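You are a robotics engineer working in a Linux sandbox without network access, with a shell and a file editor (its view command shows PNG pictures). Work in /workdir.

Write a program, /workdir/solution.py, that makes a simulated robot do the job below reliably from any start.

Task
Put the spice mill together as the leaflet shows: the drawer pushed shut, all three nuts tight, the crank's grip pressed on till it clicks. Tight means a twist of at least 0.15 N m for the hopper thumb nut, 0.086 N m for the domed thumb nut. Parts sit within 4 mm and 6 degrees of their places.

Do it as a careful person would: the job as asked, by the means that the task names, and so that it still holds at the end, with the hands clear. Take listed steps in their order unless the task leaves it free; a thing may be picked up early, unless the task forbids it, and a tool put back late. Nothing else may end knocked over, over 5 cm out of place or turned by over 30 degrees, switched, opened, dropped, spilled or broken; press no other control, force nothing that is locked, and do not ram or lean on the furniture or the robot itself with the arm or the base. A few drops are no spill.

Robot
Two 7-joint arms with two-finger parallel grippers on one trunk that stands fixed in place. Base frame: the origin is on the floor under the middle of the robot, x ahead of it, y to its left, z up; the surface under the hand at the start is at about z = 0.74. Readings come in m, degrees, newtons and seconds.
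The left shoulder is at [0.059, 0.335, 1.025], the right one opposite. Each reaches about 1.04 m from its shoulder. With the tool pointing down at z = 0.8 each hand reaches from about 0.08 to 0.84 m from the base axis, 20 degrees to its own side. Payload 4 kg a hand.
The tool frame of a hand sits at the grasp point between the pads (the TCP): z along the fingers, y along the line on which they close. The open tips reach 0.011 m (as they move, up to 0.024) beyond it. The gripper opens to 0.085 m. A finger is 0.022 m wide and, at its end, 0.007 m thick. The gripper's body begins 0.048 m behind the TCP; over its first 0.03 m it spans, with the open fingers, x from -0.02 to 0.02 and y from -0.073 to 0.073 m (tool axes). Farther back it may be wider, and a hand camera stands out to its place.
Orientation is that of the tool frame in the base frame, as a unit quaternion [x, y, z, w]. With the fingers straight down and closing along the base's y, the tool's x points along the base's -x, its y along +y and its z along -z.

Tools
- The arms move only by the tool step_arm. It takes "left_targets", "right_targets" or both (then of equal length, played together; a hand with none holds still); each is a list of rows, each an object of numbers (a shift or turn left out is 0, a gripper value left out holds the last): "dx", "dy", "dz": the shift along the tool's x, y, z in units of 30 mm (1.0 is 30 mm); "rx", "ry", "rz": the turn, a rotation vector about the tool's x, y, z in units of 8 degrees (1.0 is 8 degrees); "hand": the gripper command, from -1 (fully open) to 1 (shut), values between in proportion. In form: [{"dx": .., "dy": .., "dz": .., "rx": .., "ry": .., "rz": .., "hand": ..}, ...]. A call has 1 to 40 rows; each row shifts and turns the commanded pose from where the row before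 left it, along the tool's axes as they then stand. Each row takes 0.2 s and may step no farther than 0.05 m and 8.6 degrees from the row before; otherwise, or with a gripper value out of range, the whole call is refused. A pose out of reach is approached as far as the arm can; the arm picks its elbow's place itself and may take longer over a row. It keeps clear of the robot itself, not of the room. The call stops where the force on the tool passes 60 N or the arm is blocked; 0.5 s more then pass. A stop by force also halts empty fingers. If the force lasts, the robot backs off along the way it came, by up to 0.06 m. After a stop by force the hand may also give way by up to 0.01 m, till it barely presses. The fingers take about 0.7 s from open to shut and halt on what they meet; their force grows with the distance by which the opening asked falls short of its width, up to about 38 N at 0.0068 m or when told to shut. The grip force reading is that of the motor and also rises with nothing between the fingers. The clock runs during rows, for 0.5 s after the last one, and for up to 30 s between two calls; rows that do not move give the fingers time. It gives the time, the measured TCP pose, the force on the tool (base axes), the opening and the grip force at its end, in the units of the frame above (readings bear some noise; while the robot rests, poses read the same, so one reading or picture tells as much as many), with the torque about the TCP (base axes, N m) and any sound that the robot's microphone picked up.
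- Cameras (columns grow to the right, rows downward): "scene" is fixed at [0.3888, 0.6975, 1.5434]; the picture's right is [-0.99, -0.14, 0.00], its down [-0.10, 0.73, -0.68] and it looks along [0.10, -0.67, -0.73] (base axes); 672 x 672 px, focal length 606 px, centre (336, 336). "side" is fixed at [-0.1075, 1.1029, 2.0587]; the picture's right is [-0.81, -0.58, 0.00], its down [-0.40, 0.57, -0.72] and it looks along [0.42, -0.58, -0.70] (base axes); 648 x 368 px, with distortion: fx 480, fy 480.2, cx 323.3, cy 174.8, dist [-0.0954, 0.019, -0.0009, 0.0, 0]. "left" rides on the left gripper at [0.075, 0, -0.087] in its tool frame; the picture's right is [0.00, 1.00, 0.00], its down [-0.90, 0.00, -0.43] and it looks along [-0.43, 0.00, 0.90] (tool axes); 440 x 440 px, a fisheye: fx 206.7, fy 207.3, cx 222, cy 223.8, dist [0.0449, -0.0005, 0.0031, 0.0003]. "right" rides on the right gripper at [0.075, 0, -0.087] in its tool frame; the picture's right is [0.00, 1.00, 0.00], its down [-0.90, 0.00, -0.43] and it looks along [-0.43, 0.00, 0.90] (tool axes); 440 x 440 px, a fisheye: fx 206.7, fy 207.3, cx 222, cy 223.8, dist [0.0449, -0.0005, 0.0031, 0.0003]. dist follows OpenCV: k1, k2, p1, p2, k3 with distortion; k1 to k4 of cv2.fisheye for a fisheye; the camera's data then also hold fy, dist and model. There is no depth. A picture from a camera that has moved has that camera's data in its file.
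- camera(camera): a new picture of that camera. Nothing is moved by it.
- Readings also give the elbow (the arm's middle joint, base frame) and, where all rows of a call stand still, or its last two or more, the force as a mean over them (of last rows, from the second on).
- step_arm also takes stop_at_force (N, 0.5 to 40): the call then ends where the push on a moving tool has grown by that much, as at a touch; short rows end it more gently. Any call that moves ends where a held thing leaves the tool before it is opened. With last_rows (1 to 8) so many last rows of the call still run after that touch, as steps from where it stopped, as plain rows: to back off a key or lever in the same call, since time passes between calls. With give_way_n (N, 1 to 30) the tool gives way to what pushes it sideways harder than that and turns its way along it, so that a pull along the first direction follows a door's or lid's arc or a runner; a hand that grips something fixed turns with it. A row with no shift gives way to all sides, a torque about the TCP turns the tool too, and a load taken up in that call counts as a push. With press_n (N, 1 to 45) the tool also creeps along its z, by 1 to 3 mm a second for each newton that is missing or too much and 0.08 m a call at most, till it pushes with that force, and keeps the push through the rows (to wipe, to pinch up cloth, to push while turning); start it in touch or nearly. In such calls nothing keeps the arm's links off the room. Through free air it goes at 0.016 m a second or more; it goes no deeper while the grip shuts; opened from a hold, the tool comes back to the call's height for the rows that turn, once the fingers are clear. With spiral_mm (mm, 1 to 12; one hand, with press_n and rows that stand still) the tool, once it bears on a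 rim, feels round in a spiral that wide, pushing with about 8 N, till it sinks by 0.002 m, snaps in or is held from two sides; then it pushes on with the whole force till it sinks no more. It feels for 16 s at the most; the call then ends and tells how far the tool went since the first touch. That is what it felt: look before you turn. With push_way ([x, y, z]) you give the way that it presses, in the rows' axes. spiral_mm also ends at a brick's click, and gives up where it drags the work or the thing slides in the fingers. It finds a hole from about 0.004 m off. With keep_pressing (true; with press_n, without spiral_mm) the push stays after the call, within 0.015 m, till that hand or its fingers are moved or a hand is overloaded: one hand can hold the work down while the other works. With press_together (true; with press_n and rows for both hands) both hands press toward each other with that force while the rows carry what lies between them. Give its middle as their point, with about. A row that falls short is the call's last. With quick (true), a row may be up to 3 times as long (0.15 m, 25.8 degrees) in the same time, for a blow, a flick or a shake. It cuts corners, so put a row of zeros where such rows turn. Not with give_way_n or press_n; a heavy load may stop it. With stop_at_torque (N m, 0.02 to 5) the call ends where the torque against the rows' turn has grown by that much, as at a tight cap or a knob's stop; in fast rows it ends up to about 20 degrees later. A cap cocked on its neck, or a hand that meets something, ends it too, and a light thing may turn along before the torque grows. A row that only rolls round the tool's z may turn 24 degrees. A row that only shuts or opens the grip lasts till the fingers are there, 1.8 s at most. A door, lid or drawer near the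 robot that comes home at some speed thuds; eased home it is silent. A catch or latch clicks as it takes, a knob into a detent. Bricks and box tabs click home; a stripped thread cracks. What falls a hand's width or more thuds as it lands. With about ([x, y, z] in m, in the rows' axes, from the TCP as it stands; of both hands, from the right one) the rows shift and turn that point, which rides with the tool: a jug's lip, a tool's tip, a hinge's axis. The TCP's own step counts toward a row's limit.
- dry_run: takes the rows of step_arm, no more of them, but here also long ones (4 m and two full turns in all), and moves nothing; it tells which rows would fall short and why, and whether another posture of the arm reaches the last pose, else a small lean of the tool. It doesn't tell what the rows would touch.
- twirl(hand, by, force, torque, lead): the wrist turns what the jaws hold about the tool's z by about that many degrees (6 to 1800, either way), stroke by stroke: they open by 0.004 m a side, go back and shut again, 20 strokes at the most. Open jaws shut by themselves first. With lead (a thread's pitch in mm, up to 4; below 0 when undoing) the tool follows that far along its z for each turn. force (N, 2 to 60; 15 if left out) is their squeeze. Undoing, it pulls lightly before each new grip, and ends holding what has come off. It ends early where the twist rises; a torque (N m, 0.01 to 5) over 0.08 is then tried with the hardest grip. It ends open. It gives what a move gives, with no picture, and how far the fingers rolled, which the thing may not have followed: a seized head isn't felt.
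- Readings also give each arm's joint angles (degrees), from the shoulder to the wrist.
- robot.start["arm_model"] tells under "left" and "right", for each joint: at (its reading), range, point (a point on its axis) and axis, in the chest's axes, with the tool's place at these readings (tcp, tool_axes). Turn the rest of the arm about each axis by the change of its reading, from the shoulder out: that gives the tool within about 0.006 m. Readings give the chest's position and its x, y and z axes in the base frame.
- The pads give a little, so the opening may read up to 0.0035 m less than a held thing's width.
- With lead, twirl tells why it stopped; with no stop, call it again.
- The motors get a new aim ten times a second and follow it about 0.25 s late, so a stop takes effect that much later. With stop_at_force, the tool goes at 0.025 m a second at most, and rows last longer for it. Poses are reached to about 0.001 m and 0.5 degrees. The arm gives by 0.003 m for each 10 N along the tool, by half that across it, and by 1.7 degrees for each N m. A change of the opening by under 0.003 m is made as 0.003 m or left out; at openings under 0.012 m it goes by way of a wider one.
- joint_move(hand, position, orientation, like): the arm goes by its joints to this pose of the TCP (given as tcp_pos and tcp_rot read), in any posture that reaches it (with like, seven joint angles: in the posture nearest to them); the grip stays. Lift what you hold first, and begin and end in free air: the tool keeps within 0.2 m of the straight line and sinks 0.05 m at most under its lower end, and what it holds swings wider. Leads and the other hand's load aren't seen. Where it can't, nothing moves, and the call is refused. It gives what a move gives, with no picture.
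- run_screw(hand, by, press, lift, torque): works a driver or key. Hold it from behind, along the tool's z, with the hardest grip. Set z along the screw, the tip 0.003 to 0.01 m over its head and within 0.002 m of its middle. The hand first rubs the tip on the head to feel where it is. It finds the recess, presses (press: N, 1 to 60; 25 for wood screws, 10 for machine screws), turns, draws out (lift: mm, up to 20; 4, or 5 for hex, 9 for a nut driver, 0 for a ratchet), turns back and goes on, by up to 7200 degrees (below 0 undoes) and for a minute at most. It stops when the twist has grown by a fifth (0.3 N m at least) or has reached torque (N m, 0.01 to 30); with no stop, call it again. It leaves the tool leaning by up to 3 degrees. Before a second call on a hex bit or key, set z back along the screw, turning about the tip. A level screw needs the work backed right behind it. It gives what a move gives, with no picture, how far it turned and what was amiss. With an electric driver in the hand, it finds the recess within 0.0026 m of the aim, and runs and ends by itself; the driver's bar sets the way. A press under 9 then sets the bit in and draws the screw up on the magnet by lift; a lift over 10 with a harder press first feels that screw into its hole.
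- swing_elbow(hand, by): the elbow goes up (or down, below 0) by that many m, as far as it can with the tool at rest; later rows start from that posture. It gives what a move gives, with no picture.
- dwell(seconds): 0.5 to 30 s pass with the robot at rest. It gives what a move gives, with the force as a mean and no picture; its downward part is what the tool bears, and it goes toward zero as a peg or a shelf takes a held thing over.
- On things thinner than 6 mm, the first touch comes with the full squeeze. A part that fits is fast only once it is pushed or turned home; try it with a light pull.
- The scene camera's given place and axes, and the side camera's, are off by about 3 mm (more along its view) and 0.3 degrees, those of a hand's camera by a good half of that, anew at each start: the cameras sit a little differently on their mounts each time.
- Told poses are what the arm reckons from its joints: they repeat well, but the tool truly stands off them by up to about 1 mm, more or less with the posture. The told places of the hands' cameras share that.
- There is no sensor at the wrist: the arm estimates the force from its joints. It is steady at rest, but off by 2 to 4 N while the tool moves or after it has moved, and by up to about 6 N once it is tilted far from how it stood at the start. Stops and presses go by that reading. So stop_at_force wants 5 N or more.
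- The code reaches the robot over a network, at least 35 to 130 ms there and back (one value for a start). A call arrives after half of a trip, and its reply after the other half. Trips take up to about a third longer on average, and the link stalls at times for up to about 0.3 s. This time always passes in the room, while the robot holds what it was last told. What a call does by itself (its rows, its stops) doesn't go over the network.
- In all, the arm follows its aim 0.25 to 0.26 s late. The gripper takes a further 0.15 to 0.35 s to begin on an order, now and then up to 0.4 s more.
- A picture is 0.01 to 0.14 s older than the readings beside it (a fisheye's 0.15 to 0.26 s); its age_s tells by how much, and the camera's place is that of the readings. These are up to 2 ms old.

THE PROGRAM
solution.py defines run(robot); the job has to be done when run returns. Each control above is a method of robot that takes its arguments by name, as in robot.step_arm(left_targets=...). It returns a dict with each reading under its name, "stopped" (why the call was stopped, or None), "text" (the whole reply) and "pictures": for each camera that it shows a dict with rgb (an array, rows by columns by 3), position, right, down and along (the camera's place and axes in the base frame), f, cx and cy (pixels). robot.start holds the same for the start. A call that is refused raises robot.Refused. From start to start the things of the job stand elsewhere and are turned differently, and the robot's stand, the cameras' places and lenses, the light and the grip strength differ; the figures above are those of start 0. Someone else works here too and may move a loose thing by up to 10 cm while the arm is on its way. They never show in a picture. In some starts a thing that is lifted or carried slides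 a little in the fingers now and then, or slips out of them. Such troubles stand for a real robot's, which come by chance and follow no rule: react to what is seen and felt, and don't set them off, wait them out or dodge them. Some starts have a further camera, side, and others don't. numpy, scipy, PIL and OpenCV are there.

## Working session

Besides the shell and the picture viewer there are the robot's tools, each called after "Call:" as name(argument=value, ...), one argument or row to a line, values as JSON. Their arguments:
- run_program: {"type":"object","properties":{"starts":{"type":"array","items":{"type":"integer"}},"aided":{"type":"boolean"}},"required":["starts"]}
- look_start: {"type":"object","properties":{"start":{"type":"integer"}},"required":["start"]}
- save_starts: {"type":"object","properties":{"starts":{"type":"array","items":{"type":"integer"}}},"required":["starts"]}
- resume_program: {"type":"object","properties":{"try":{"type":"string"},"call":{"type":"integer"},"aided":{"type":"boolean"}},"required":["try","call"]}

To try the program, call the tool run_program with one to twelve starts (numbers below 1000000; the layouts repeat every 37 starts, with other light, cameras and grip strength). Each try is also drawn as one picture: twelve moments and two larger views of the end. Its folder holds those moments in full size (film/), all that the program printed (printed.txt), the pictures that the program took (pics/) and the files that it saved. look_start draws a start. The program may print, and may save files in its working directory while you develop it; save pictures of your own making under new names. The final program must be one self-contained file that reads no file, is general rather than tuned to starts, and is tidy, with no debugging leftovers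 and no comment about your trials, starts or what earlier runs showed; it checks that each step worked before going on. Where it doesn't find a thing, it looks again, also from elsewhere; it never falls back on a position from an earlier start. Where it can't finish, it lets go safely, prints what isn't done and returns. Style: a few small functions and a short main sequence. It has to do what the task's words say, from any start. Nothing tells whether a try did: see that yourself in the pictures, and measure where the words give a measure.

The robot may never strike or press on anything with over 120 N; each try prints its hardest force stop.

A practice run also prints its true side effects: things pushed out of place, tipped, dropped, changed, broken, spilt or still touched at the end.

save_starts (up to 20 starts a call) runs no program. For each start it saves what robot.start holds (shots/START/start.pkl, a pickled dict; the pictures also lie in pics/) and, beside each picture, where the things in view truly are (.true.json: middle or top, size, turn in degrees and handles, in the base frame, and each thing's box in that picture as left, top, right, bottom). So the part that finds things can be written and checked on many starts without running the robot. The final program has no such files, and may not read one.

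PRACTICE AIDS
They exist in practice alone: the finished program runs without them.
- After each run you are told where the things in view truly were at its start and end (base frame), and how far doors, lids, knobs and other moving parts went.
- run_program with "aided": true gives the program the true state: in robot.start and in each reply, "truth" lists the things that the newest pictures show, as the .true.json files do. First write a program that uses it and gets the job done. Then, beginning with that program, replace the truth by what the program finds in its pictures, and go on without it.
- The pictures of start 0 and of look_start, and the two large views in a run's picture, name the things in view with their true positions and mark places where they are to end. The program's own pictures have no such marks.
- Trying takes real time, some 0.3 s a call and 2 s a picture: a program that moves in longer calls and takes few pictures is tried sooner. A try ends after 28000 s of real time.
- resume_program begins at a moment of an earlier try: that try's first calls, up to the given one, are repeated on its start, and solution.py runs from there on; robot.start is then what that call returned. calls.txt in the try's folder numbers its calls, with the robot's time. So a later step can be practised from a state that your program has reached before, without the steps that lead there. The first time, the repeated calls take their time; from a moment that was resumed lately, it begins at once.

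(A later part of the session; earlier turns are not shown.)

```bash
cd /workdir; cat src/e_bench.py src/f_search.py src/g_plan.py
```

```text
# ---------------------------------------------------------------- what stands where

@functools.lru_cache(16)
def cloud(placed):
    points = [np.zeros((1, 3))] + [apply(np.reshape(pose, (4, 4)), shape.skin) for shape, pose in placed]
    return cKDTree(np.concatenate(points), leafsize=64, balanced_tree=False, compact_nodes=False)


@contextlib.contextmanager
def supposing(poses):
    """Gives things other poses for a while, to try a plan out."""
    before = {thing: thing.pose for thing in poses}
    for thing, pose in poses.items():
        thing.pose = pose
    try:
        yield
    finally:
        for thing, pose in before.items():
            thing.pose = pose


class Bench:
    """The two arms, and what is known of the things on the table."""

    def __init__(self, robot):
        self.sounds = ""  # what the microphone has picked up
        self.arms = [Arm(robot, name, self) for name in ("left", "right")]
        self.things = make_things()
        self.board, self.leaflet, self.case, *self.parts = self.things.values()
        self.asides = itertools.cycle((0, 25, -25))  # each look round is taken from other spots than the last
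        self.site = None  # the pose for the case while room has to be kept for it and for the drawer

    def standing(self, *without):
        return [thing for thing in self.things.values() if thing.pose is not None and thing not in without]

    def riders(self, thing):
        return [part for part in self.parts if thing is self.case and part.seat is not None]

    def put(self, thing, pose):
        """Notes the pose of a thing, and of all that is mounted on it."""
        thing.pose = pose
        for part in self.riders(thing):
            part.pose = None if pose is None else pose @ part.seat

    def ground(self, points, rim=0):
        if self.board.pose is None:
            return np.full(np.shape(points)[:-1], BOARD_TOP)
        x, y, _ = np.moveaxis(apply(inv(self.board.pose), points), -1, 0)
        on_rail = (np.abs(x + 80) < 20 + rim) & (np.abs(np.abs(y + 156.5) - 31.5) < 4 + rim)
        return np.where((np.abs(x) < 165 + rim) & (np.abs(y) < 300 + rim), BOARD_TOP + 8 * on_rail, TABLE_TOP)

    def resting(self, thing, pose):
        """The pose lowered or raised till the thing touches the board or the table."""
        points = apply(pose, thing.shape.edges[:, 0])
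        return shift(z=np.max(self.ground(points, -1.5) - points[:, 2])) @ pose

    def obstacles(self, *without):
        return cloud(tuple((thing.shape, tuple(thing.pose.ravel())) for thing in self.standing(*without)))

    def headroom(self, tool, opening):
        corners = apply(tool, box_corners(hand_boxes(opening)).reshape(-1, 3))
        return np.min(corners[:, 2] - self.ground(corners, 1))

    def room(self, thing, pose):
        """How near the thing would come to anything else at this pose, up to 40 mm."""
        skin = apply(pose, thing.shape.skin[::len(thing.shape.skin) // 700 + 1])
        return min(40, self.obstacles(thing, *self.riders(thing)).query(skin, distance_upper_bound=40)[0].min())

    def clearance(self, tool, opening, held=None, in_hand=None):
        """How near the hand and its load come to anything, up to 40 mm."""
        gap = min(hand_gap(tool, opening, self.obstacles(held, *self.riders(held)).data), self.headroom(tool, opening))
        if held:
            pose = tool @ in_hand
            return min(gap, self.room(held, pose), pose[2, 3] - self.resting(held, pose)[2, 3])
        return gap

    def hiders(self, thing, pose):
        """The shapes and poses of what may hide the thing if it has this pose."""
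        riders = self.riders(thing)
        return [(part.shape, pose @ part.seat) for part in riders] + [
            (other.shape, other.pose) for other in self.standing(thing, self.board, self.leaflet, *riders)
            if np.linalg.norm(other.pose[:3, 3] - pose[:3, 3]) < 220]


# ---------------------------------------------------------------- finding things in pictures

PLAIN = 0.6  # a match with this much credit leaves no doubt
DRAWER_BODY = Shape(Box((-46, 46), (-52, 52), (0, 43)), spacing=10, cell=2)


def enough(thing):
    """The credit that a match needs; steel stands out less than wood and brass."""
    return 0.38 if thing.tint is GREY else 0.46


def find_sheet(thing, guesses, views, span, step):
    """Finds the board or the leaflet within span of one of the guesses."""
    offsets, scored = grid(*[np.arange(-span, span + 1, step)] * 2), []
    for pose in guesses:
        scores = scan(thing.shape, pose, views, offsets)
        scored.append((scores.max(), shift(*offsets[scores.argmax()]) @ pose))
    scored.sort(key=first, reverse=True)
    poses = [fit(thing.shape, pose, views, [8, 8, 0.01, 0.01, 0.01, 2]) for _, pose in scored[:10]]
    score, pose = max(((support(thing.shape, pose, views)[0], pose) for pose in poses), key=first)
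    if score < 0.2:
        raise Trouble(f"the {thing.name} was not found")
    thing.pose = pose


def find_board(bench, views):
    middles = grid(np.arange(420, 750, 90), np.arange(-100, 300, 90)) + TABLE_TOP * Z
    find_sheet(bench.board, [shift(*p) @ turn(Z, yaw) for p in middles for yaw in range(-12, 13, 2)], views, 42, 7)


def find_leaflet(bench, views):
    guesses = [bench.board.pose @ shift(*p) @ turn(Z, yaw) @ turn(Y, 36)
               for p in grid((215, 275), range(-210, 160, 60)) for yaw in range(-14, 15, 2)]
    find_sheet(bench.leaflet, guesses, views, 30, 5)


def colour_cast(bench, views):
    """The tint in which the views show the grey board."""
    points = apply(bench.board.pose, grid(range(-150, 151, 20), range(-280, 281, 20)) + 12 * Z)
    return np.median(np.concatenate([view.tints(points) for view in views]), 0)


def likeness(thing, tint):
    return np.exp(-np.sum(((tint - thing.tint) / (0.17, 0.25 + thing.tint[1] / 5)) ** 4, -1))


def likely_spots(bench, thing, views):
    """Where the views agree on the thing's colour or, for a grey thing, on a knot of edges; the best first."""
    xs, ys = np.arange(-260, 300, 4), np.arange(-500, 470, 4)
    points = apply(bench.board.pose, grid(xs, ys))
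    points[:, 2] = np.minimum(bench.ground(points), BOARD_TOP) + thing.core[2]
    hiders = [(other.shape, other.pose) for other in bench.standing(thing) if other.radius > 30]
    total, count = 0, 0
    for view in views:
        index = view.index(view.project(points))
        sign = likeness(thing, view.tint) * (5 * view.knots if thing.radius < 30 else 1)
        weight = view.sees(points, hiders) * unit(view.eye - points)[:, 2] ** 2
        total, count = total + weight * np.log(sign[index] + 0.05), count + weight
    signs = np.exp((total - 0.6) / (count + 0.2)) * (apply(inv(bench.leaflet.pose), points - thing.core)[:, 0] < 5)
    signs *= np.abs(points[:, 1]) < 500
    for other in bench.standing(thing):
        signs *= np.linalg.norm(points - apply(other.pose, other.core), axis=1) > 1.2 * other.radius
    signs *= bench.obstacles(thing, bench.board, bench.leaflet).query(points, distance_upper_bound=20)[0] > 8
    signs = cv2.GaussianBlur(signs.reshape(len(xs), -1), (0, 0), thing.radius ** 1.3 / 20)
    peaks = np.flatnonzero((signs == ndimage.maximum_filter(signs, thing.radius // 2)) & (signs > 0.06))
    return points[peaks[np.argsort(-signs.flat[peaks])]][:7 if thing.tint is GREY else 4]


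def ways_to_lie(bench, thing, spot):
    """The poses that the thing may have with its core at spot, also tipped over the board's edge."""
    local = apply(inv(bench.board.pose), spot)[:2]
    axis = np.argmax(np.abs(local) - (165, 300))
    hinge = np.cross(Z, bench.board.pose[:3, axis]) * np.sign(local[axis])
    at_edge = abs(abs(local[axis]) - (165, 300)[axis]) < thing.radius + 12
    step = np.clip(350 / np.abs(thing.shape.high).max(), 6, 20)
    for tip, tilt in itertools.product(np.array([0, 0.5, 1])[:3 if at_edge else 1] * min(30, 800 / thing.radius), thing.tilts):
        for yaw in np.arange(0, 360 if tilt % 180 else thing.period or 1, step):
            yield shift(*spot) @ turn(hinge, tip) @ turn(Z, yaw) @ turn(Y, tilt) @ shift(*-thing.core)


def nearest_views(bench, thing, spot, views, count=4):
    points = spot + grid(*[(-thing.radius, 0, thing.radius)] * 2)
    hiders = bench.hiders(thing, shift(*spot))
    worth = [view.sees(points, hiders).mean() / np.linalg.norm(view.eye - spot) for view in views]
    return [views[k] for k in np.argsort(worth)[::-1][:count] if worth[k] > 0.3 * max(worth)]


def credit(bench, thing, pose, views):
    """How well edges and colour bear out that the thing has this pose."""
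    hiders, body = bench.hiders(thing, pose), apply(pose, 0.85 * thing.shape.skin[::7] + 0.15 * thing.shape.middle)
    tints = np.concatenate([view.tints(body, hiders) for view in views])
    return support(thing.shape, pose, views, hiders)[0] * likeness(thing, np.median(tints, 0)) if len(tints) else 0


def match(bench, thing, spot, views, tries=5):
    """The pose of the thing near spot that the views bear out best, with its credit."""
    views, scored = nearest_views(bench, thing, spot, views), []
    if not views:
        return 0, None
    narrow = grid(*[np.linspace(-1, 1, 13 if thing.radius > 30 else 9) * (5 + thing.radius / 3)] * 2)
    for pose in ways_to_lie(bench, thing, spot):
        offsets = narrow if thing.period or tilt_of(pose) > 1 else grid(*[np.arange(-24, 25, 2)] * 2)
        points = apply(pose, thing.shape.edges[::len(thing.shape.edges) // 80 + 1, 0])
        offsets[:, 2] = np.max(bench.ground(points + offsets[:, None], -1.5) - points[:, 2], 1)
        scores = scan(thing.shape, pose, views[:3], offsets)
        scored.append((scores.max(), shift(*offsets[scores.argmax()]) @ pose))
    scored.sort(key=first, reverse=True)
    starts = [bench.resting(thing, pose) for _, pose in scored[:tries]]
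    score, pose = best_fit(bench, thing, starts + [starts[0] @ turn(X, 1.5)], views, (3, 3, 2, 2, 1.5, 1.5))
    in_sight = max(len(view.edges(thing.shape, pose, bench.hiders(thing, pose))) / (len(view.outline(thing.shape, pose)) + 1) for view in views)
    return score * min(1, in_sight / 0.75), pose


def best_fit(bench, thing, starts, views, reaches):
    """The best of the fits from these starts, with its credit. What stands level on its foot or head stays level."""
    fits = []
    for pose in starts:
        level = abs(wrap(tilt_of(pose), 180)) < 1
        slack = [4, 4, 0.01, 0.01, 0.01, 4 if thing.period else 0.01] if level else [4, 4, 0.7, 2, 2, 5]
        pose = fit(thing.shape, pose, views, slack, bench.hiders(thing, pose), reaches)
        if not level and tilt_of(pose) < (2 if thing.period else 6):
            fits.append(best_fit(bench, thing, [bench.resting(thing, upright(pose))], views, reaches))
        else:
            fits.append((credit(bench, thing, pose, views) + 0.04 * level, pose))
    return max(fits, key=first)


def confirm(bench, thing, views, needed=None):
    """Refines the pose of a thing that should be about where it was; tells whether it is there."""
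    offsets = grid(*[np.arange(-24, 25, 2)] * 2)
    shifted = shift(*offsets[scan(thing.shape, thing.pose, views, offsets).argmax()]) @ thing.pose
    score, pose = best_fit(bench, thing, [thing.pose, shifted], views, (5, 4, 3, 2, 2, 1.5))
    if score > (needed or enough(thing)):
        bench.put(thing, pose)
    return thing.pose is pose


def knob_sign(bench, drawer, pose, views):
    """How much brass the views show where the drawer's knob would be."""
    points = apply(pose, list(itertools.product((-4, 0, 4), (-63, -66, -69), (27, 30))))
    tints = np.concatenate([view.tints(points, [(DRAWER_BODY, pose), *bench.hiders(drawer, pose)]) for view in views])
    return (np.sum(tints[:, 1] > 0.55) + 3) / (len(tints) + 10)


def adopt(bench, thing, score, pose, views):
    """Notes a match if it is good enough, after settling which way round the thing stands."""
    if score > enough(thing) and thing is bench.case:
        _, pose = best_fit(bench, thing, [pose, pose @ turn(Z, 90)], nearest_views(bench, thing, pose[:3, 3], views), (3, 2, 1.5))
    if score > enough(thing) and thing.name == "drawer":
        pose = max(pose, pose @ turn(Z, 180), key=lambda pose: knob_sign(bench, thing, pose, views))
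    bench.put(thing, pose if score > enough(thing) else None)


def search(bench, thing, spots, views):
    """Looks for a thing at the spots; gives the poses that call for a closer look, if it is not plainly at any."""
    found = sorted([match(bench, thing, spot, views) for spot in spots], key=first, reverse=True)
    score, pose = found[0] if found else (0, None)
    adopt(bench, thing, score, pose, views)
    if thing is bench.case or (score > PLAIN and (thing.radius > 12 or tilt_of(pose) < 1 and bench.ground(pose[:3, 3], -25) > TABLE_TOP)):
        return []
    return [pose for other, pose in found[:3] if other > max(0.25, score - 0.12)]


# ---------------------------------------------------------------- planning

SPARE_OPENING = 14


def effort(arm, thing, pose, hold, without=()):
    """How awkward it is for the arm to take or leave the thing at this pose; inf where it cannot."""
    bench, tool, opening = arm.bench, pose @ hold.pose, hold.width + SPARE_OPENING
    if not (arm.spans(tool) and arm.spans(shift(z=50) @ tool)
            and min(bench.headroom(tool, hold.width), bench.headroom(tool, opening)) > 0.7):
        return np.inf
    points = bench.obstacles(thing, bench.board, *bench.riders(thing), *without).data
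    gap = min(hand_gap(shift(z=height) @ tool, opening, points) for height in (0, 25, 50))
    joints = arm.solve(tool) if gap > 2.5 else None
    if joints is None or arm.solve(shift(z=50) @ tool) is None:
        return np.inf
    return (joints[6] / 100) ** 2 + (joints[4] / 80) ** 2 + max(0, 30 - joints[3]) / 15 + 12 / min(gap, 15) + unease(tool, hold)


def unease(tool, hold):
    """Leaning hands and short lines of touch make a hold less sure."""
    return ((180 - tilt_of(tool)) / 30) ** 2 + 10 * tool[2, 1] ** 2 + 30 / hold.length


def easiest(arm, thing, poses, hold, without=()):
    return min(((effort(arm, thing, pose, hold, without), pose) for pose in poses), key=first)


def grasps(bench, thing, holds):
    """The cost, arm, hold and pose (one that looks the same) of each way to take the thing; the surest come first."""
    options = [(unease(tool, hold), hold, pose) for pose, hold in itertools.product(thing.alike(thing.pose), holds)
               if (tool := pose @ hold.pose)[2, 2] < -0.53 and abs(tool[2, 1]) < 0.45]
    for (_, hold, pose), arm in itertools.product(sorted(options, key=first), bench.arms):
        cost = effort(arm, thing, pose, hold)
        if cost < np.inf:
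            yield cost, arm, hold, pose


def plan_mounting(bench, thing, goals):
    """The arm, hold, pose and goal for taking an upright thing straight to one of the goals; or None."""
    plans = [(np.inf,)]
    for arm, hold in itertools.product(bench.arms, thing.holds[:None if thing is bench.case else 1 + thing.period // 360]):
        taking, pose = easiest(arm, thing, thing.alike(thing.pose), hold)
        if taking < np.inf:
            leaving, goal = easiest(arm, thing, goals, hold, [bench.case, *bench.riders(bench.case)])
            blind = thing.name == "drawer" and hold.pose[1, 0] > 0
            plans.append((taking + 2 * leaving + 4 * blind, arm, hold, pose, goal))
    return min(plans, key=first)[1:] or None


def in_the_way(site, points, margin=0):
    """Which points lie where the case stands, and which where the drawer is brought up to it."""
    x, y, _ = np.transpose(apply(inv(site), points))
    return np.maximum(abs(x), abs(y)) < 72 + margin, (abs(x) < 60 + margin) & (y < -60) & (y > -215 - margin)


def free_spots(bench, thing):
    """Places on the board to set a thing down; first those that are roomy, near and in reach of both arms."""
    spots = apply(bench.board.pose, grid(range(-140, 141, 14), range(-275, 276, 14)) + 12 * Z)
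    free = bench.obstacles(thing, bench.board).query(spots + 10 * Z)[0] - thing.radius
    edge = cloud(((bench.board.shape, tuple(bench.board.pose.ravel())),)).query(spots)[0] - thing.radius
    stretch = np.max([arm.stretch(spots + (WRIST + 60) * Z) for arm in bench.arms], 0)
    cost = (np.maximum(0, stretch - 660) / 25 + np.maximum(0, 60 - free) / 10 + np.maximum(0, 30 - edge) / 10
            + np.linalg.norm(spots - thing.pose[:3, 3], axis=1) / 300)
    usable = (free > 15) & (edge > 10)
    if bench.site is not None and thing is not bench.case:
        usable &= ~in_the_way(bench.site, spots, thing.elbowroom + 4)[0] & ~in_the_way(bench.site, spots, thing.radius + 10)[1]
    return spots[usable][np.argsort(cost[usable])]


@functools.cache
def holds_to_leave(thing, tilt):
    """The holds in which the thing can be set down at this tilt, each with its unease there."""
    rest = turn(Y, tilt)
    floor = apply(rest, thing.shape.edges[:, 0])[:, 2].min()
    return {hold: unease(tool, hold) for hold in thing.holds if (tool := rest @ hold.pose)[2, 2] < -0.53
            and apply(tool, box_corners(hand_boxes(hold.width)))[..., 2].min() > floor + 0.7}


def is_progress(bench, thing, pose):
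    """Whether the thing can go on from this pose: to its seat if it is upright, else to stand upright."""
    site = bench.case.pose if bench.site is None else bench.site
    if bench.site is not None and np.any(in_the_way(site, apply(pose, thing.shape.skin), 4)):
        return False
    with supposing({thing: pose, bench.case: site}):
        if tilt_of(pose) < 1:
            return plan_mounting(bench, thing, [site @ seat for seat in thing.seats[::1 + len(thing.seats) // 8]]) is not None
        holds = [hold for hold in holds_to_leave(thing, 0) if (pose @ hold.pose)[2, 2] < -0.6]
        return any(effort(arm, thing, pose, hold) < np.inf for hold in holds[::1 + len(holds) // 7] for arm in bench.arms)


def resting_place(arm, thing, hold, tilt, spots, onward=True):
    """A pose at this tilt, on the first of the spots that suits, in which the arm can leave the thing; or None."""
    bench = arm.bench
    for spot in spots:
        poses = [bench.resting(thing, around @ turn(Y, tilt) @ shift(*-thing.core)) for around in all_round(shift(*spot), 20)]
        options = [(effort(arm, thing, pose, hold), pose) for pose in poses if arm.spans(pose @ hold.pose) and bench.room(thing, pose) > 10]
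        for cost, pose in sorted(options, key=first):
            if cost < np.inf and (not onward or is_progress(bench, thing, pose)):
                return pose
    return None


def plan_move(bench, thing):
    """The arm, hold, pose and goal for taking a thing to a free spot, upright or else on its side; or None."""
    spots = free_spots(bench, thing)
    for tilt in thing.tilts[:2]:
        holds, best = holds_to_leave(thing, tilt), {}
        for _, arm, hold, pose in sorted(itertools.islice(grasps(bench, thing, holds), 120), key=lambda way: way[0] + holds[way[2]]):
            best.setdefault((arm, hold), pose)
        for some, count in ((spots[:12:4], 12), (spots[12::len(spots) // 25 + 1], 6)):
            for (arm, hold), pose in list(best.items())[:count]:
                goal = resting_place(arm, thing, hold, tilt, some)
                if goal is not None:
                    return arm, hold, pose, goal
    return None


def plan_steadying(bench, crank):
    """The cost, arm and pose for keeping the crank's end between the fingers while the other hand is on the nut."""
    points, plans = bench.obstacles(*bench.riders(bench.case)).data, [(np.inf, None, None)]
    for arm, lean in itertools.product(bench.arms, (60, 48, 72)):
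        tool = crank @ shift(CRANK_PIN) @ turn(Y, lean) @ turn(Z, 180) @ DOWN @ shift(z=8 - tip_reach(22))
        joints = [arm.solve(tool @ shift(z=-back)) for back in (0, 35)]
        if (all(angles is not None for angles in joints) and hand_gap(tool @ shift(z=-35), 40, points) > 15
                and arm.partner.spans(shift(*crank[:3, 3] + 90 * Z) @ DOWN)):
            plans.append((abs(joints[0][4]) / 100 + abs(joints[0][6]) / 200 - arm.side * crank[1, 0] + abs(lean - 60) / 8, arm, tool))
    return min(plans, key=first)


def plan_crank(bench):
    """The cost and seat of a crank that can be steadied; best toward a corner, where a press will not tip the mill."""
    return min(((plan_steadying(bench, bench.case.pose @ seat)[0] + abs(wrap(heading(seat[:3, 0]) - 45, 90)) / 20, seat)
                for seat in all_round(shift(z=DECK + CRANK_SEAT))), key=first)


def possible_sites(bench):
    """The cost of each pose for the case, the pose, the parts that have to make way, and those that crowd it."""
    case, drawer = bench.case, bench.things["drawer"]
    skins = {thing: apply(thing.pose, thing.shape.skin[::5]) for thing in bench.standing(case)}
    skins[bench.board] = skins[bench.board][skins[bench.board][:, 2] > BOARD_TOP + 1]
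    cores = {part: (apply(part.pose, part.core), part.elbowroom) for part in bench.parts if part in skins}
    marks = np.array([[0, 0, 190], [STUD, STUD, 130], [-STUD, -STUD, 130], [0, -185, 100]]) + WRIST * Z
    spots = grid(range(-90, 91, 15), range(-210, 211, 15)) + 12 * Z
    for site in [case.pose] + [site for spot in spots for site in all_round(bench.board.pose @ shift(*spot))]:
        stretch = np.array([arm.stretch(apply(site, marks)) for arm in bench.arms])
        reached, moved = (stretch > 330) & (stretch < 715), site is not case.pose
        if reached[:, 0].all() and reached.any(0).all() and np.all(np.abs(apply(inv(bench.board.pose), site[:3, 3])[:2]) < (115, 250)):
            near, blockers = [part for part in cores if in_the_way(site, *cores[part])[0]], []
            for thing, skin in skins.items():
                under, before = in_the_way(site, skin, 44 if thing is bench.leaflet else 4)
                if ((under.any() or thing in near) and (moved or thing is bench.leaflet)) or (before.any() and thing is not drawer):
                    blockers.append(thing)
            cost = sum(1 + thing.radius / 40 for thing in blockers) + (~reached).sum(0) @ [0, 0.2, 0.2, 0.3]
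            cost += moved * (1.5 + np.linalg.norm(site[:3, 3] - case.pose[:3, 3]) / 200 + abs(rotvec(site @ inv(case.pose))[2]) / 300)
            if bench.board not in blockers and bench.leaflet not in blockers:
                yield cost + max(0, stretch[:, 0].max() - 660) / 100, site, blockers, near


def plan_site(bench):
    """Where the case is to stand so that the hands reach it and the drawer can go in; and the parts in the way."""
    case, drawer = bench.case, bench.things["drawer"]
    can_take = functools.cache(lambda thing: any(grasps(bench, thing, thing.holds)))
    for _, site, blockers, near in sorted(possible_sites(bench), key=first):
        if all(map(can_take, blockers + near)):
            with supposing(dict.fromkeys(blockers)):
                if site is not case.pose and not plan_mounting(bench, case, [site]):
                    continue
                with supposing({case: site}):
                    if plan_crank(bench)[0] < np.inf and any(effort(arm, drawer, site @ drawer.seats[0], hold, [case]) < np.inf
                                                             for arm in bench.arms for hold in drawer.holds[:2]):
                        return site, blockers
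    raise Trouble("there is no room for the case")
```

```bash
cd /workdir; cat src/h_skills.py
```

```text
# ---------------------------------------------------------------- looking round

def take_turn(arm, opening):
    if not arm.partner.busy:
        arm.partner.park()
    arm.set_fingers(opening)


def tour(arm, spots):
    """The views from above the spots."""
    take_turn(arm, FULL_OPENING)
    views, lowest = [], arm.bench.obstacles(arm.bench.leaflet).data[:, 2].max() + 50
    for x, y, z in spots:
        goal = shift(x, y, max(z, lowest)) @ turn(Z, 90 * arm.side) @ DOWN @ shift(-75)
        goal[1, 3] = np.clip(goal[1, 3], -430, 430)
        nearer = (shift(-back) @ goal for back in range(0, 400, 15))
        arm.go(next((pose for pose in nearer if arm.solve(pose) is not None), goal))
        views.append(arm.look())
    return views


def tour_board(arm, aside=0):
    spots = [(x + aside, (y + aside) * arm.side - 10, 165) for x, y in ((-85, 275), (125, 275), (125, 90), (-85, 90))]
    return tour(arm, apply(arm.bench.board.pose, spots))


def find_furniture(bench, aside):
    """Finds the board and the leaflet, tunes the cameras, and gives the close views of the board."""
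    views = {arm: [] for arm in bench.arms}
    for arm in bench.arms:
        arm.set_fingers(FULL_OPENING)
        views[arm].append(arm.look())
    for arm in bench.arms:
        arm.settle(arm.home, arm.solve(arm.home))
    for arm in bench.arms:
        views[arm] += tour(arm, [(540 + aside, 80 + 110 * arm.side, 1050)])
    find_board(bench, sum(views.values(), []))
    for arm in bench.arms:
        views[arm] += tour_board(arm, aside)
        arm.calibrate(views[arm])
        cast = colour_cast(bench, views[arm])
        arm.cast += cast
        for view in views[arm]:
            view.tint -= cast
    bench.board.pose = fit(bench.board.shape, bench.board.pose, sum(views.values(), []), [8, 8, 0.01, 0.01, 0.01, 2])
    find_leaflet(bench, sum(views.values(), []))
    return [view for some in views.values() for view in some[1:]]


def peek(bench, points, eyes):
    """A view of the points, past the fingers, from one of the eyes, the earlier ones preferred; or None."""
    options = []
    for (rank, eye), lean, yaw in itertools.product(enumerate(eyes), (0, 20, 40), range(0, 360, 30)):
        rays = unit(points - eye)
        tool = shift(*eye) @ turn(unit(np.cross(rays.mean(0), Z)), lean) @ turn(Z, yaw) @ DOWN @ shift(*-CAMERA_MOUNT[:3, 3])
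        askew = np.degrees(np.arccos(rays @ (tool @ CAMERA_MOUNT)[:3, 2])).max()
        if askew < 48 and hand_gap(tool, FULL_OPENING, np.concatenate([eye + far * rays for far in range(50, 141, 6)])) > 3:
            options += [(rank + (askew + lean) / 25 + 0.5 * (arm.aim is arm.home), arm, tool)
                        for arm in bench.arms if arm.spans(tool)]
    for _, arm, tool in sorted(options, key=first):
        if bench.clearance(tool, FULL_OPENING) > 22 and arm.solve(tool) is not None:
            take_turn(arm, FULL_OPENING)
            arm.go(tool)
            return arm.look()
    return None


def peek_round(bench, spot):
    """Close views of a spot from up to three sides."""
    points = spot + grid(*[(-20, 0, 20)] * 2)
    views = [peek(bench, points, [spot + apply(turn(Z, side + aside), (far, 0, high))
                                  for far, high in ((70, 130), (110, 170)) for aside in (0, 30, -30)])
             for side in (90, 180, 270)]
    return [view for view in views if view]


def look_closer(bench, thing, poses, views):
    """Decides from close views at which of the poses, if any, the thing is."""
    found, taken = [(0, None)], np.array([apply(other.pose, other.core) for other in bench.standing(thing)])
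    for pose in poses:
        thing.pose, spot = pose, apply(pose, thing.core)
        if np.linalg.norm(taken - spot, axis=1).min() < 12:
            continue
        views = views + peek_round(bench, spot)
        found.append(match(bench, thing, spot, views, 12))
        if found[-1][0] > PLAIN:
            break
    adopt(bench, thing, *max(found, key=first), views)


def survey(bench):
    """Looks the table over: is all where it was, and where is what is missing?"""
    aside, case = next(bench.asides), bench.case
    if bench.leaflet.pose is None:
        views = find_furniture(bench, aside)
    else:
        views = [view for arm in bench.arms for view in tour_board(arm, aside)]
    before = {thing: thing.pose for thing in (case, *bench.parts) if thing.seat is None}
    for thing, pose in before.items():
        if pose is not None and not confirm(bench, thing, nearest_views(bench, thing, pose[:3, 3], views), PLAIN):
            bench.put(thing, None)
    doubts = {}
    for thing, pose in before.items():
        if thing.pose is None:
            spots = [*likely_spots(bench, thing, views), *([] if pose is None else [apply(pose, thing.core)])]
            doubts[thing] = search(bench, thing, spots, views)
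        if case.pose is None:
            bench.put(case, before[case])
            raise Trouble("the case was not found")
        if thing is case and pose is not None:  # from above, its sides look much alike
            bench.put(case, max(all_round(case.pose, 90), key=lambda turned: turned[:3, 0] @ pose[:3, 0]))
    for thing, poses in doubts.items():
        if poses:
            look_closer(bench, thing, poses, views)


# ---------------------------------------------------------------- taking and leaving things

DITHER = [(0.42 * np.sqrt(k) * np.cos(2.4 * k), 0.42 * np.sqrt(k) * np.sin(2.4 * k)) for k in range(30)]


def sight(arm, thing, views=()):
    """Looks at a thing from where the hand is, to learn just where it stands."""
    views = [*views, arm.look()]
    if arm.held:
        refit(arm, views[-1])
    if not confirm(arm.bench, thing, views):
        thing.seat = thing.seat if thing.turned else None
        raise Trouble(f"the {thing.name} is not where it was")
    return views


def refit(arm, view, lifted=True):
    """Corrects how the load sits in the hand; once lifted it can only sink, and swing about the line between the pads."""
    thing, before = arm.held, view.tool @ arm.in_hand
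    pads = shift(*apply(view.tool, (tip_reach(arm.opening) - 6) * Z)) @ turn(Z, heading(view.tool[:3, 1]) - 90)
    lever = apply(inv(pads) @ before, thing.shape.middle)[0]
    slack = [0.1, 0.01, 2, 0.01, 0.2 + abs(lever) / 10, 0.01] if lifted else [1, 0.2, 0.01, 0.01, 0.01, 0.01]
    slips = [(0, 0), *itertools.product((2, 5), {0, np.clip(round(lever / 20), -1, 1) * 5})][:None if lifted else 1]
    poses = [fit(thing.shape, pads @ shift(z=-sink) @ turn(Y, swing) @ inv(pads) @ before, [view], slack, (), (3, 2, 2, 1.5), pads)
             for sink, swing in slips]
    arm.in_hand = inv(view.tool) @ max(poses, key=lambda pose: support(thing.shape, pose, [view])[0] + 0.05 * (pose is poses[0]))
    arm.check_load()


def reseat(bench, part, views):
    """Learns from the views just how a mounted part sits in the case."""
    pose = fit(part.shape, part.pose, views, [2, 2, 0.01, 0.01, 0.01, 3 if part.period else 0.01],
               bench.hiders(part, part.pose), (3, 2, 2, 1.5))
    part.pose, part.seat = pose, inv(bench.case.pose) @ pose


def come_down(arm, thing, hold):
    """Brings the open hand round a thing, by sight."""
    take_turn(arm, hold.width + SPARE_OPENING)
    arm.go(shift(z=50) @ thing.pose @ hold.pose)
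    before, views = thing.pose, sight(arm, thing)
    if np.linalg.norm(thing.pose[:3, 3] - before[:3, 3]) > 6 and effort(arm, thing, thing.pose, hold) == np.inf:
        raise Trouble(f"the {thing.name} has moved")
    arm.line(shift(z=22) @ thing.pose @ hold.pose, 12)
    sight(arm, thing, views)
    tool = thing.pose @ hold.pose
    tool = shift(z=max(0, 0.7 - arm.bench.headroom(tool, hold.width))) @ tool
    if not arm.line(tool, 5, stop_at_force=7):
        raise Trouble(f"the fingers met something at the {thing.name}")
    arm.settle(tool)


def pick(arm, thing, hold, pose):
    arm.bench.put(thing, pose)
    come_down(arm, thing, hold)
    arm.set_fingers(0)
    if not max(2, hold.width - 5) < arm.opening < hold.width + 3:
        raise Trouble(f"the fingers did not close on the {thing.name}")
    arm.held, arm.hold, arm.in_hand = thing, hold, inv(arm.pose) @ thing.pose
    arm.in_hand[1, 3] = inv(hold.pose)[1, 3]
    refit(arm, arm.look(), lifted=False)
    arm.rise(15, 5)
    refit(arm, arm.look())


def put_down(arm, goal):
    """Leaves the load at goal and looks how it has come to stand."""
    bench, thing = arm.bench, arm.held
    arm.go(shift(z=14) @ goal @ inv(arm.in_hand), 12)
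    refit(arm, arm.look())
    arm.line(shift(z=5) @ goal @ inv(arm.in_hand), 5)
    arm.line(shift(z=-1) @ goal @ inv(arm.in_hand), 2, stop_at_force=5)
    arm.release()
    arm.withdraw()
    bench.put(thing, goal)
    sight(arm, thing)


def with_neighbours(bench, thing):
    """The thing and then the loose parts close to it."""
    gaps = [(np.linalg.norm(apply(part.pose, part.shape.skin) - apply(thing.pose, thing.core), axis=1).min(), part)
            for part in bench.parts if part is not thing and part.pose is not None and part.seat is None]
    return [thing] + [part for gap, part in sorted(gaps, key=first) if gap < thing.radius + 60]


def set_aside(bench, wanted):
    """Takes a thing to a free spot; where the hand cannot get at it, it takes a neighbour away instead."""
    for thing in with_neighbours(bench, wanted):
        plan = plan_move(bench, thing)
        if plan:
            arm, hold, pose, goal = plan
            pick(arm, thing, hold, pose)
            return put_down(arm, goal)
    raise Trouble(f"there is no way to take hold of the {wanted.name}")


def fetch(bench, thing):
    """Picks a part up for one of its seats, after standing it up within reach if need be; gives the arm and the seat."""
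    if thing.pose is None:
        raise Trouble(f"the {thing.name} was not found")
    for _ in range(6):
        plan = tilt_of(thing.pose) < 2.5 and plan_mounting(bench, thing, [bench.case.pose @ seat for seat in thing.seats])
        if plan:
            arm, hold, pose, goal = plan
            pick(arm, thing, hold, pose)
            return arm, inv(bench.case.pose) @ goal
        set_aside(bench, thing)
    raise Trouble(f"the {thing.name} could not be made ready")


def sink(arm, seat, feel):
    """Lets the load down, with feel in a spiral wherever it is held up; gives how far over its seat it stays."""
    def height():
        return (inv(arm.bench.case.pose @ seat) @ arm.load)[2, 3]

    before = np.inf
    while 2.5 < height() < before - 1.5:
        arm.rise(-2 - height(), 2, stop_at_force=5)
        before = height()
        if feel and before > 2.5:
            arm.follow([arm.aim] * 3, press_n=8, spiral_mm=3)
    return height()


def lower(arm, seat):
    """Brings the load to its seat by sight and feel; gives the seat. A spiral would only turn the crank under the grip."""
    bench, thing, crank = arm.bench, arm.held, arm.bench.things["crank"]
    on_crank, height = thing.name == "grip", thing.entry + 1

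    def over(x, y, z):
        return bench.case.pose @ shift(x, y, z) @ seat @ inv(arm.in_hand)

    arm.go(over(0, 0, thing.entry + 30), 12)
    sight(arm, bench.case)
    arm.line(over(0, 0, thing.entry + 5), 10)
    for x, y in DITHER[:None if on_crank else 6]:
        views = sight(arm, bench.case)
        if on_crank:
            reseat(bench, crank, views)
            seat = shift(*apply(crank.seat, (CRANK_PIN, 0, 7)) - seat[:3, 3]) @ seat
        arm.settle(over(x, y, height + 2))
        height = sink(arm, seat, not on_crank)
        if height < 2.5:
            return seat
        arm.rise(5)
    arm.rise(thing.entry + 10 - height, 5)
    raise Trouble(f"the {thing.name} did not go down on its seat")


def leave(arm, seat):
    """Lets go of a mounted part and looks that it stays on its seat."""
    bench, thing = arm.bench, arm.held
    arm.release()
    thing.seat = seat
    arm.rise(50, 10)
    if best_fit(bench, thing, [bench.case.pose @ seat], sight(arm, bench.case), (3, 2, 1.5))[0] < 0.15:
        thing.seat = thing.pose = None
        raise Trouble(f"the {thing.name} is not on its seat")


def look_on_seat(bench, thing):
    """A part that is nowhere on the table may have dropped on its seat."""
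    pose = bench.case.pose @ thing.seats[0]
    views = peek_round(bench, apply(pose, thing.core))
    if views and confirm(bench, bench.case, views) and best_fit(bench, thing, [pose], views, (3, 2, 1.5))[0] > 0.46:
        thing.pose, thing.seat = pose, thing.seats[0]


def mount(bench, thing):
    if thing.pose is None:
        look_on_seat(bench, thing)
    if thing.seat is None:
        arm, seat = fetch(bench, thing)
        leave(arm, lower(arm, seat))


def let_go(bench):
    """Frees both hands: a load is set down, fingers are opened and drawn back."""
    for arm in sorted(bench.arms, key=lambda arm: tilt_of(arm.pose), reverse=True):
        if arm.held:
            arm.rise(30, 10)
            thing, hold = arm.held, dataclasses.replace(arm.hold, pose=inv(arm.in_hand))
            spots = free_spots(bench, thing)[:60:4]
            goals = (resting_place(arm, thing, hold, tilt, spots, onward)
                     for onward in (thing is not bench.case, False) for tilt in thing.tilts)
            put_down(arm, next((goal for goal in goals if goal is not None), bench.resting(thing, thing.pose)))
        elif arm.aim is not arm.home:
            arm.set_fingers(min(FULL_OPENING, arm.opening + 10))
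            arm.withdraw()
```

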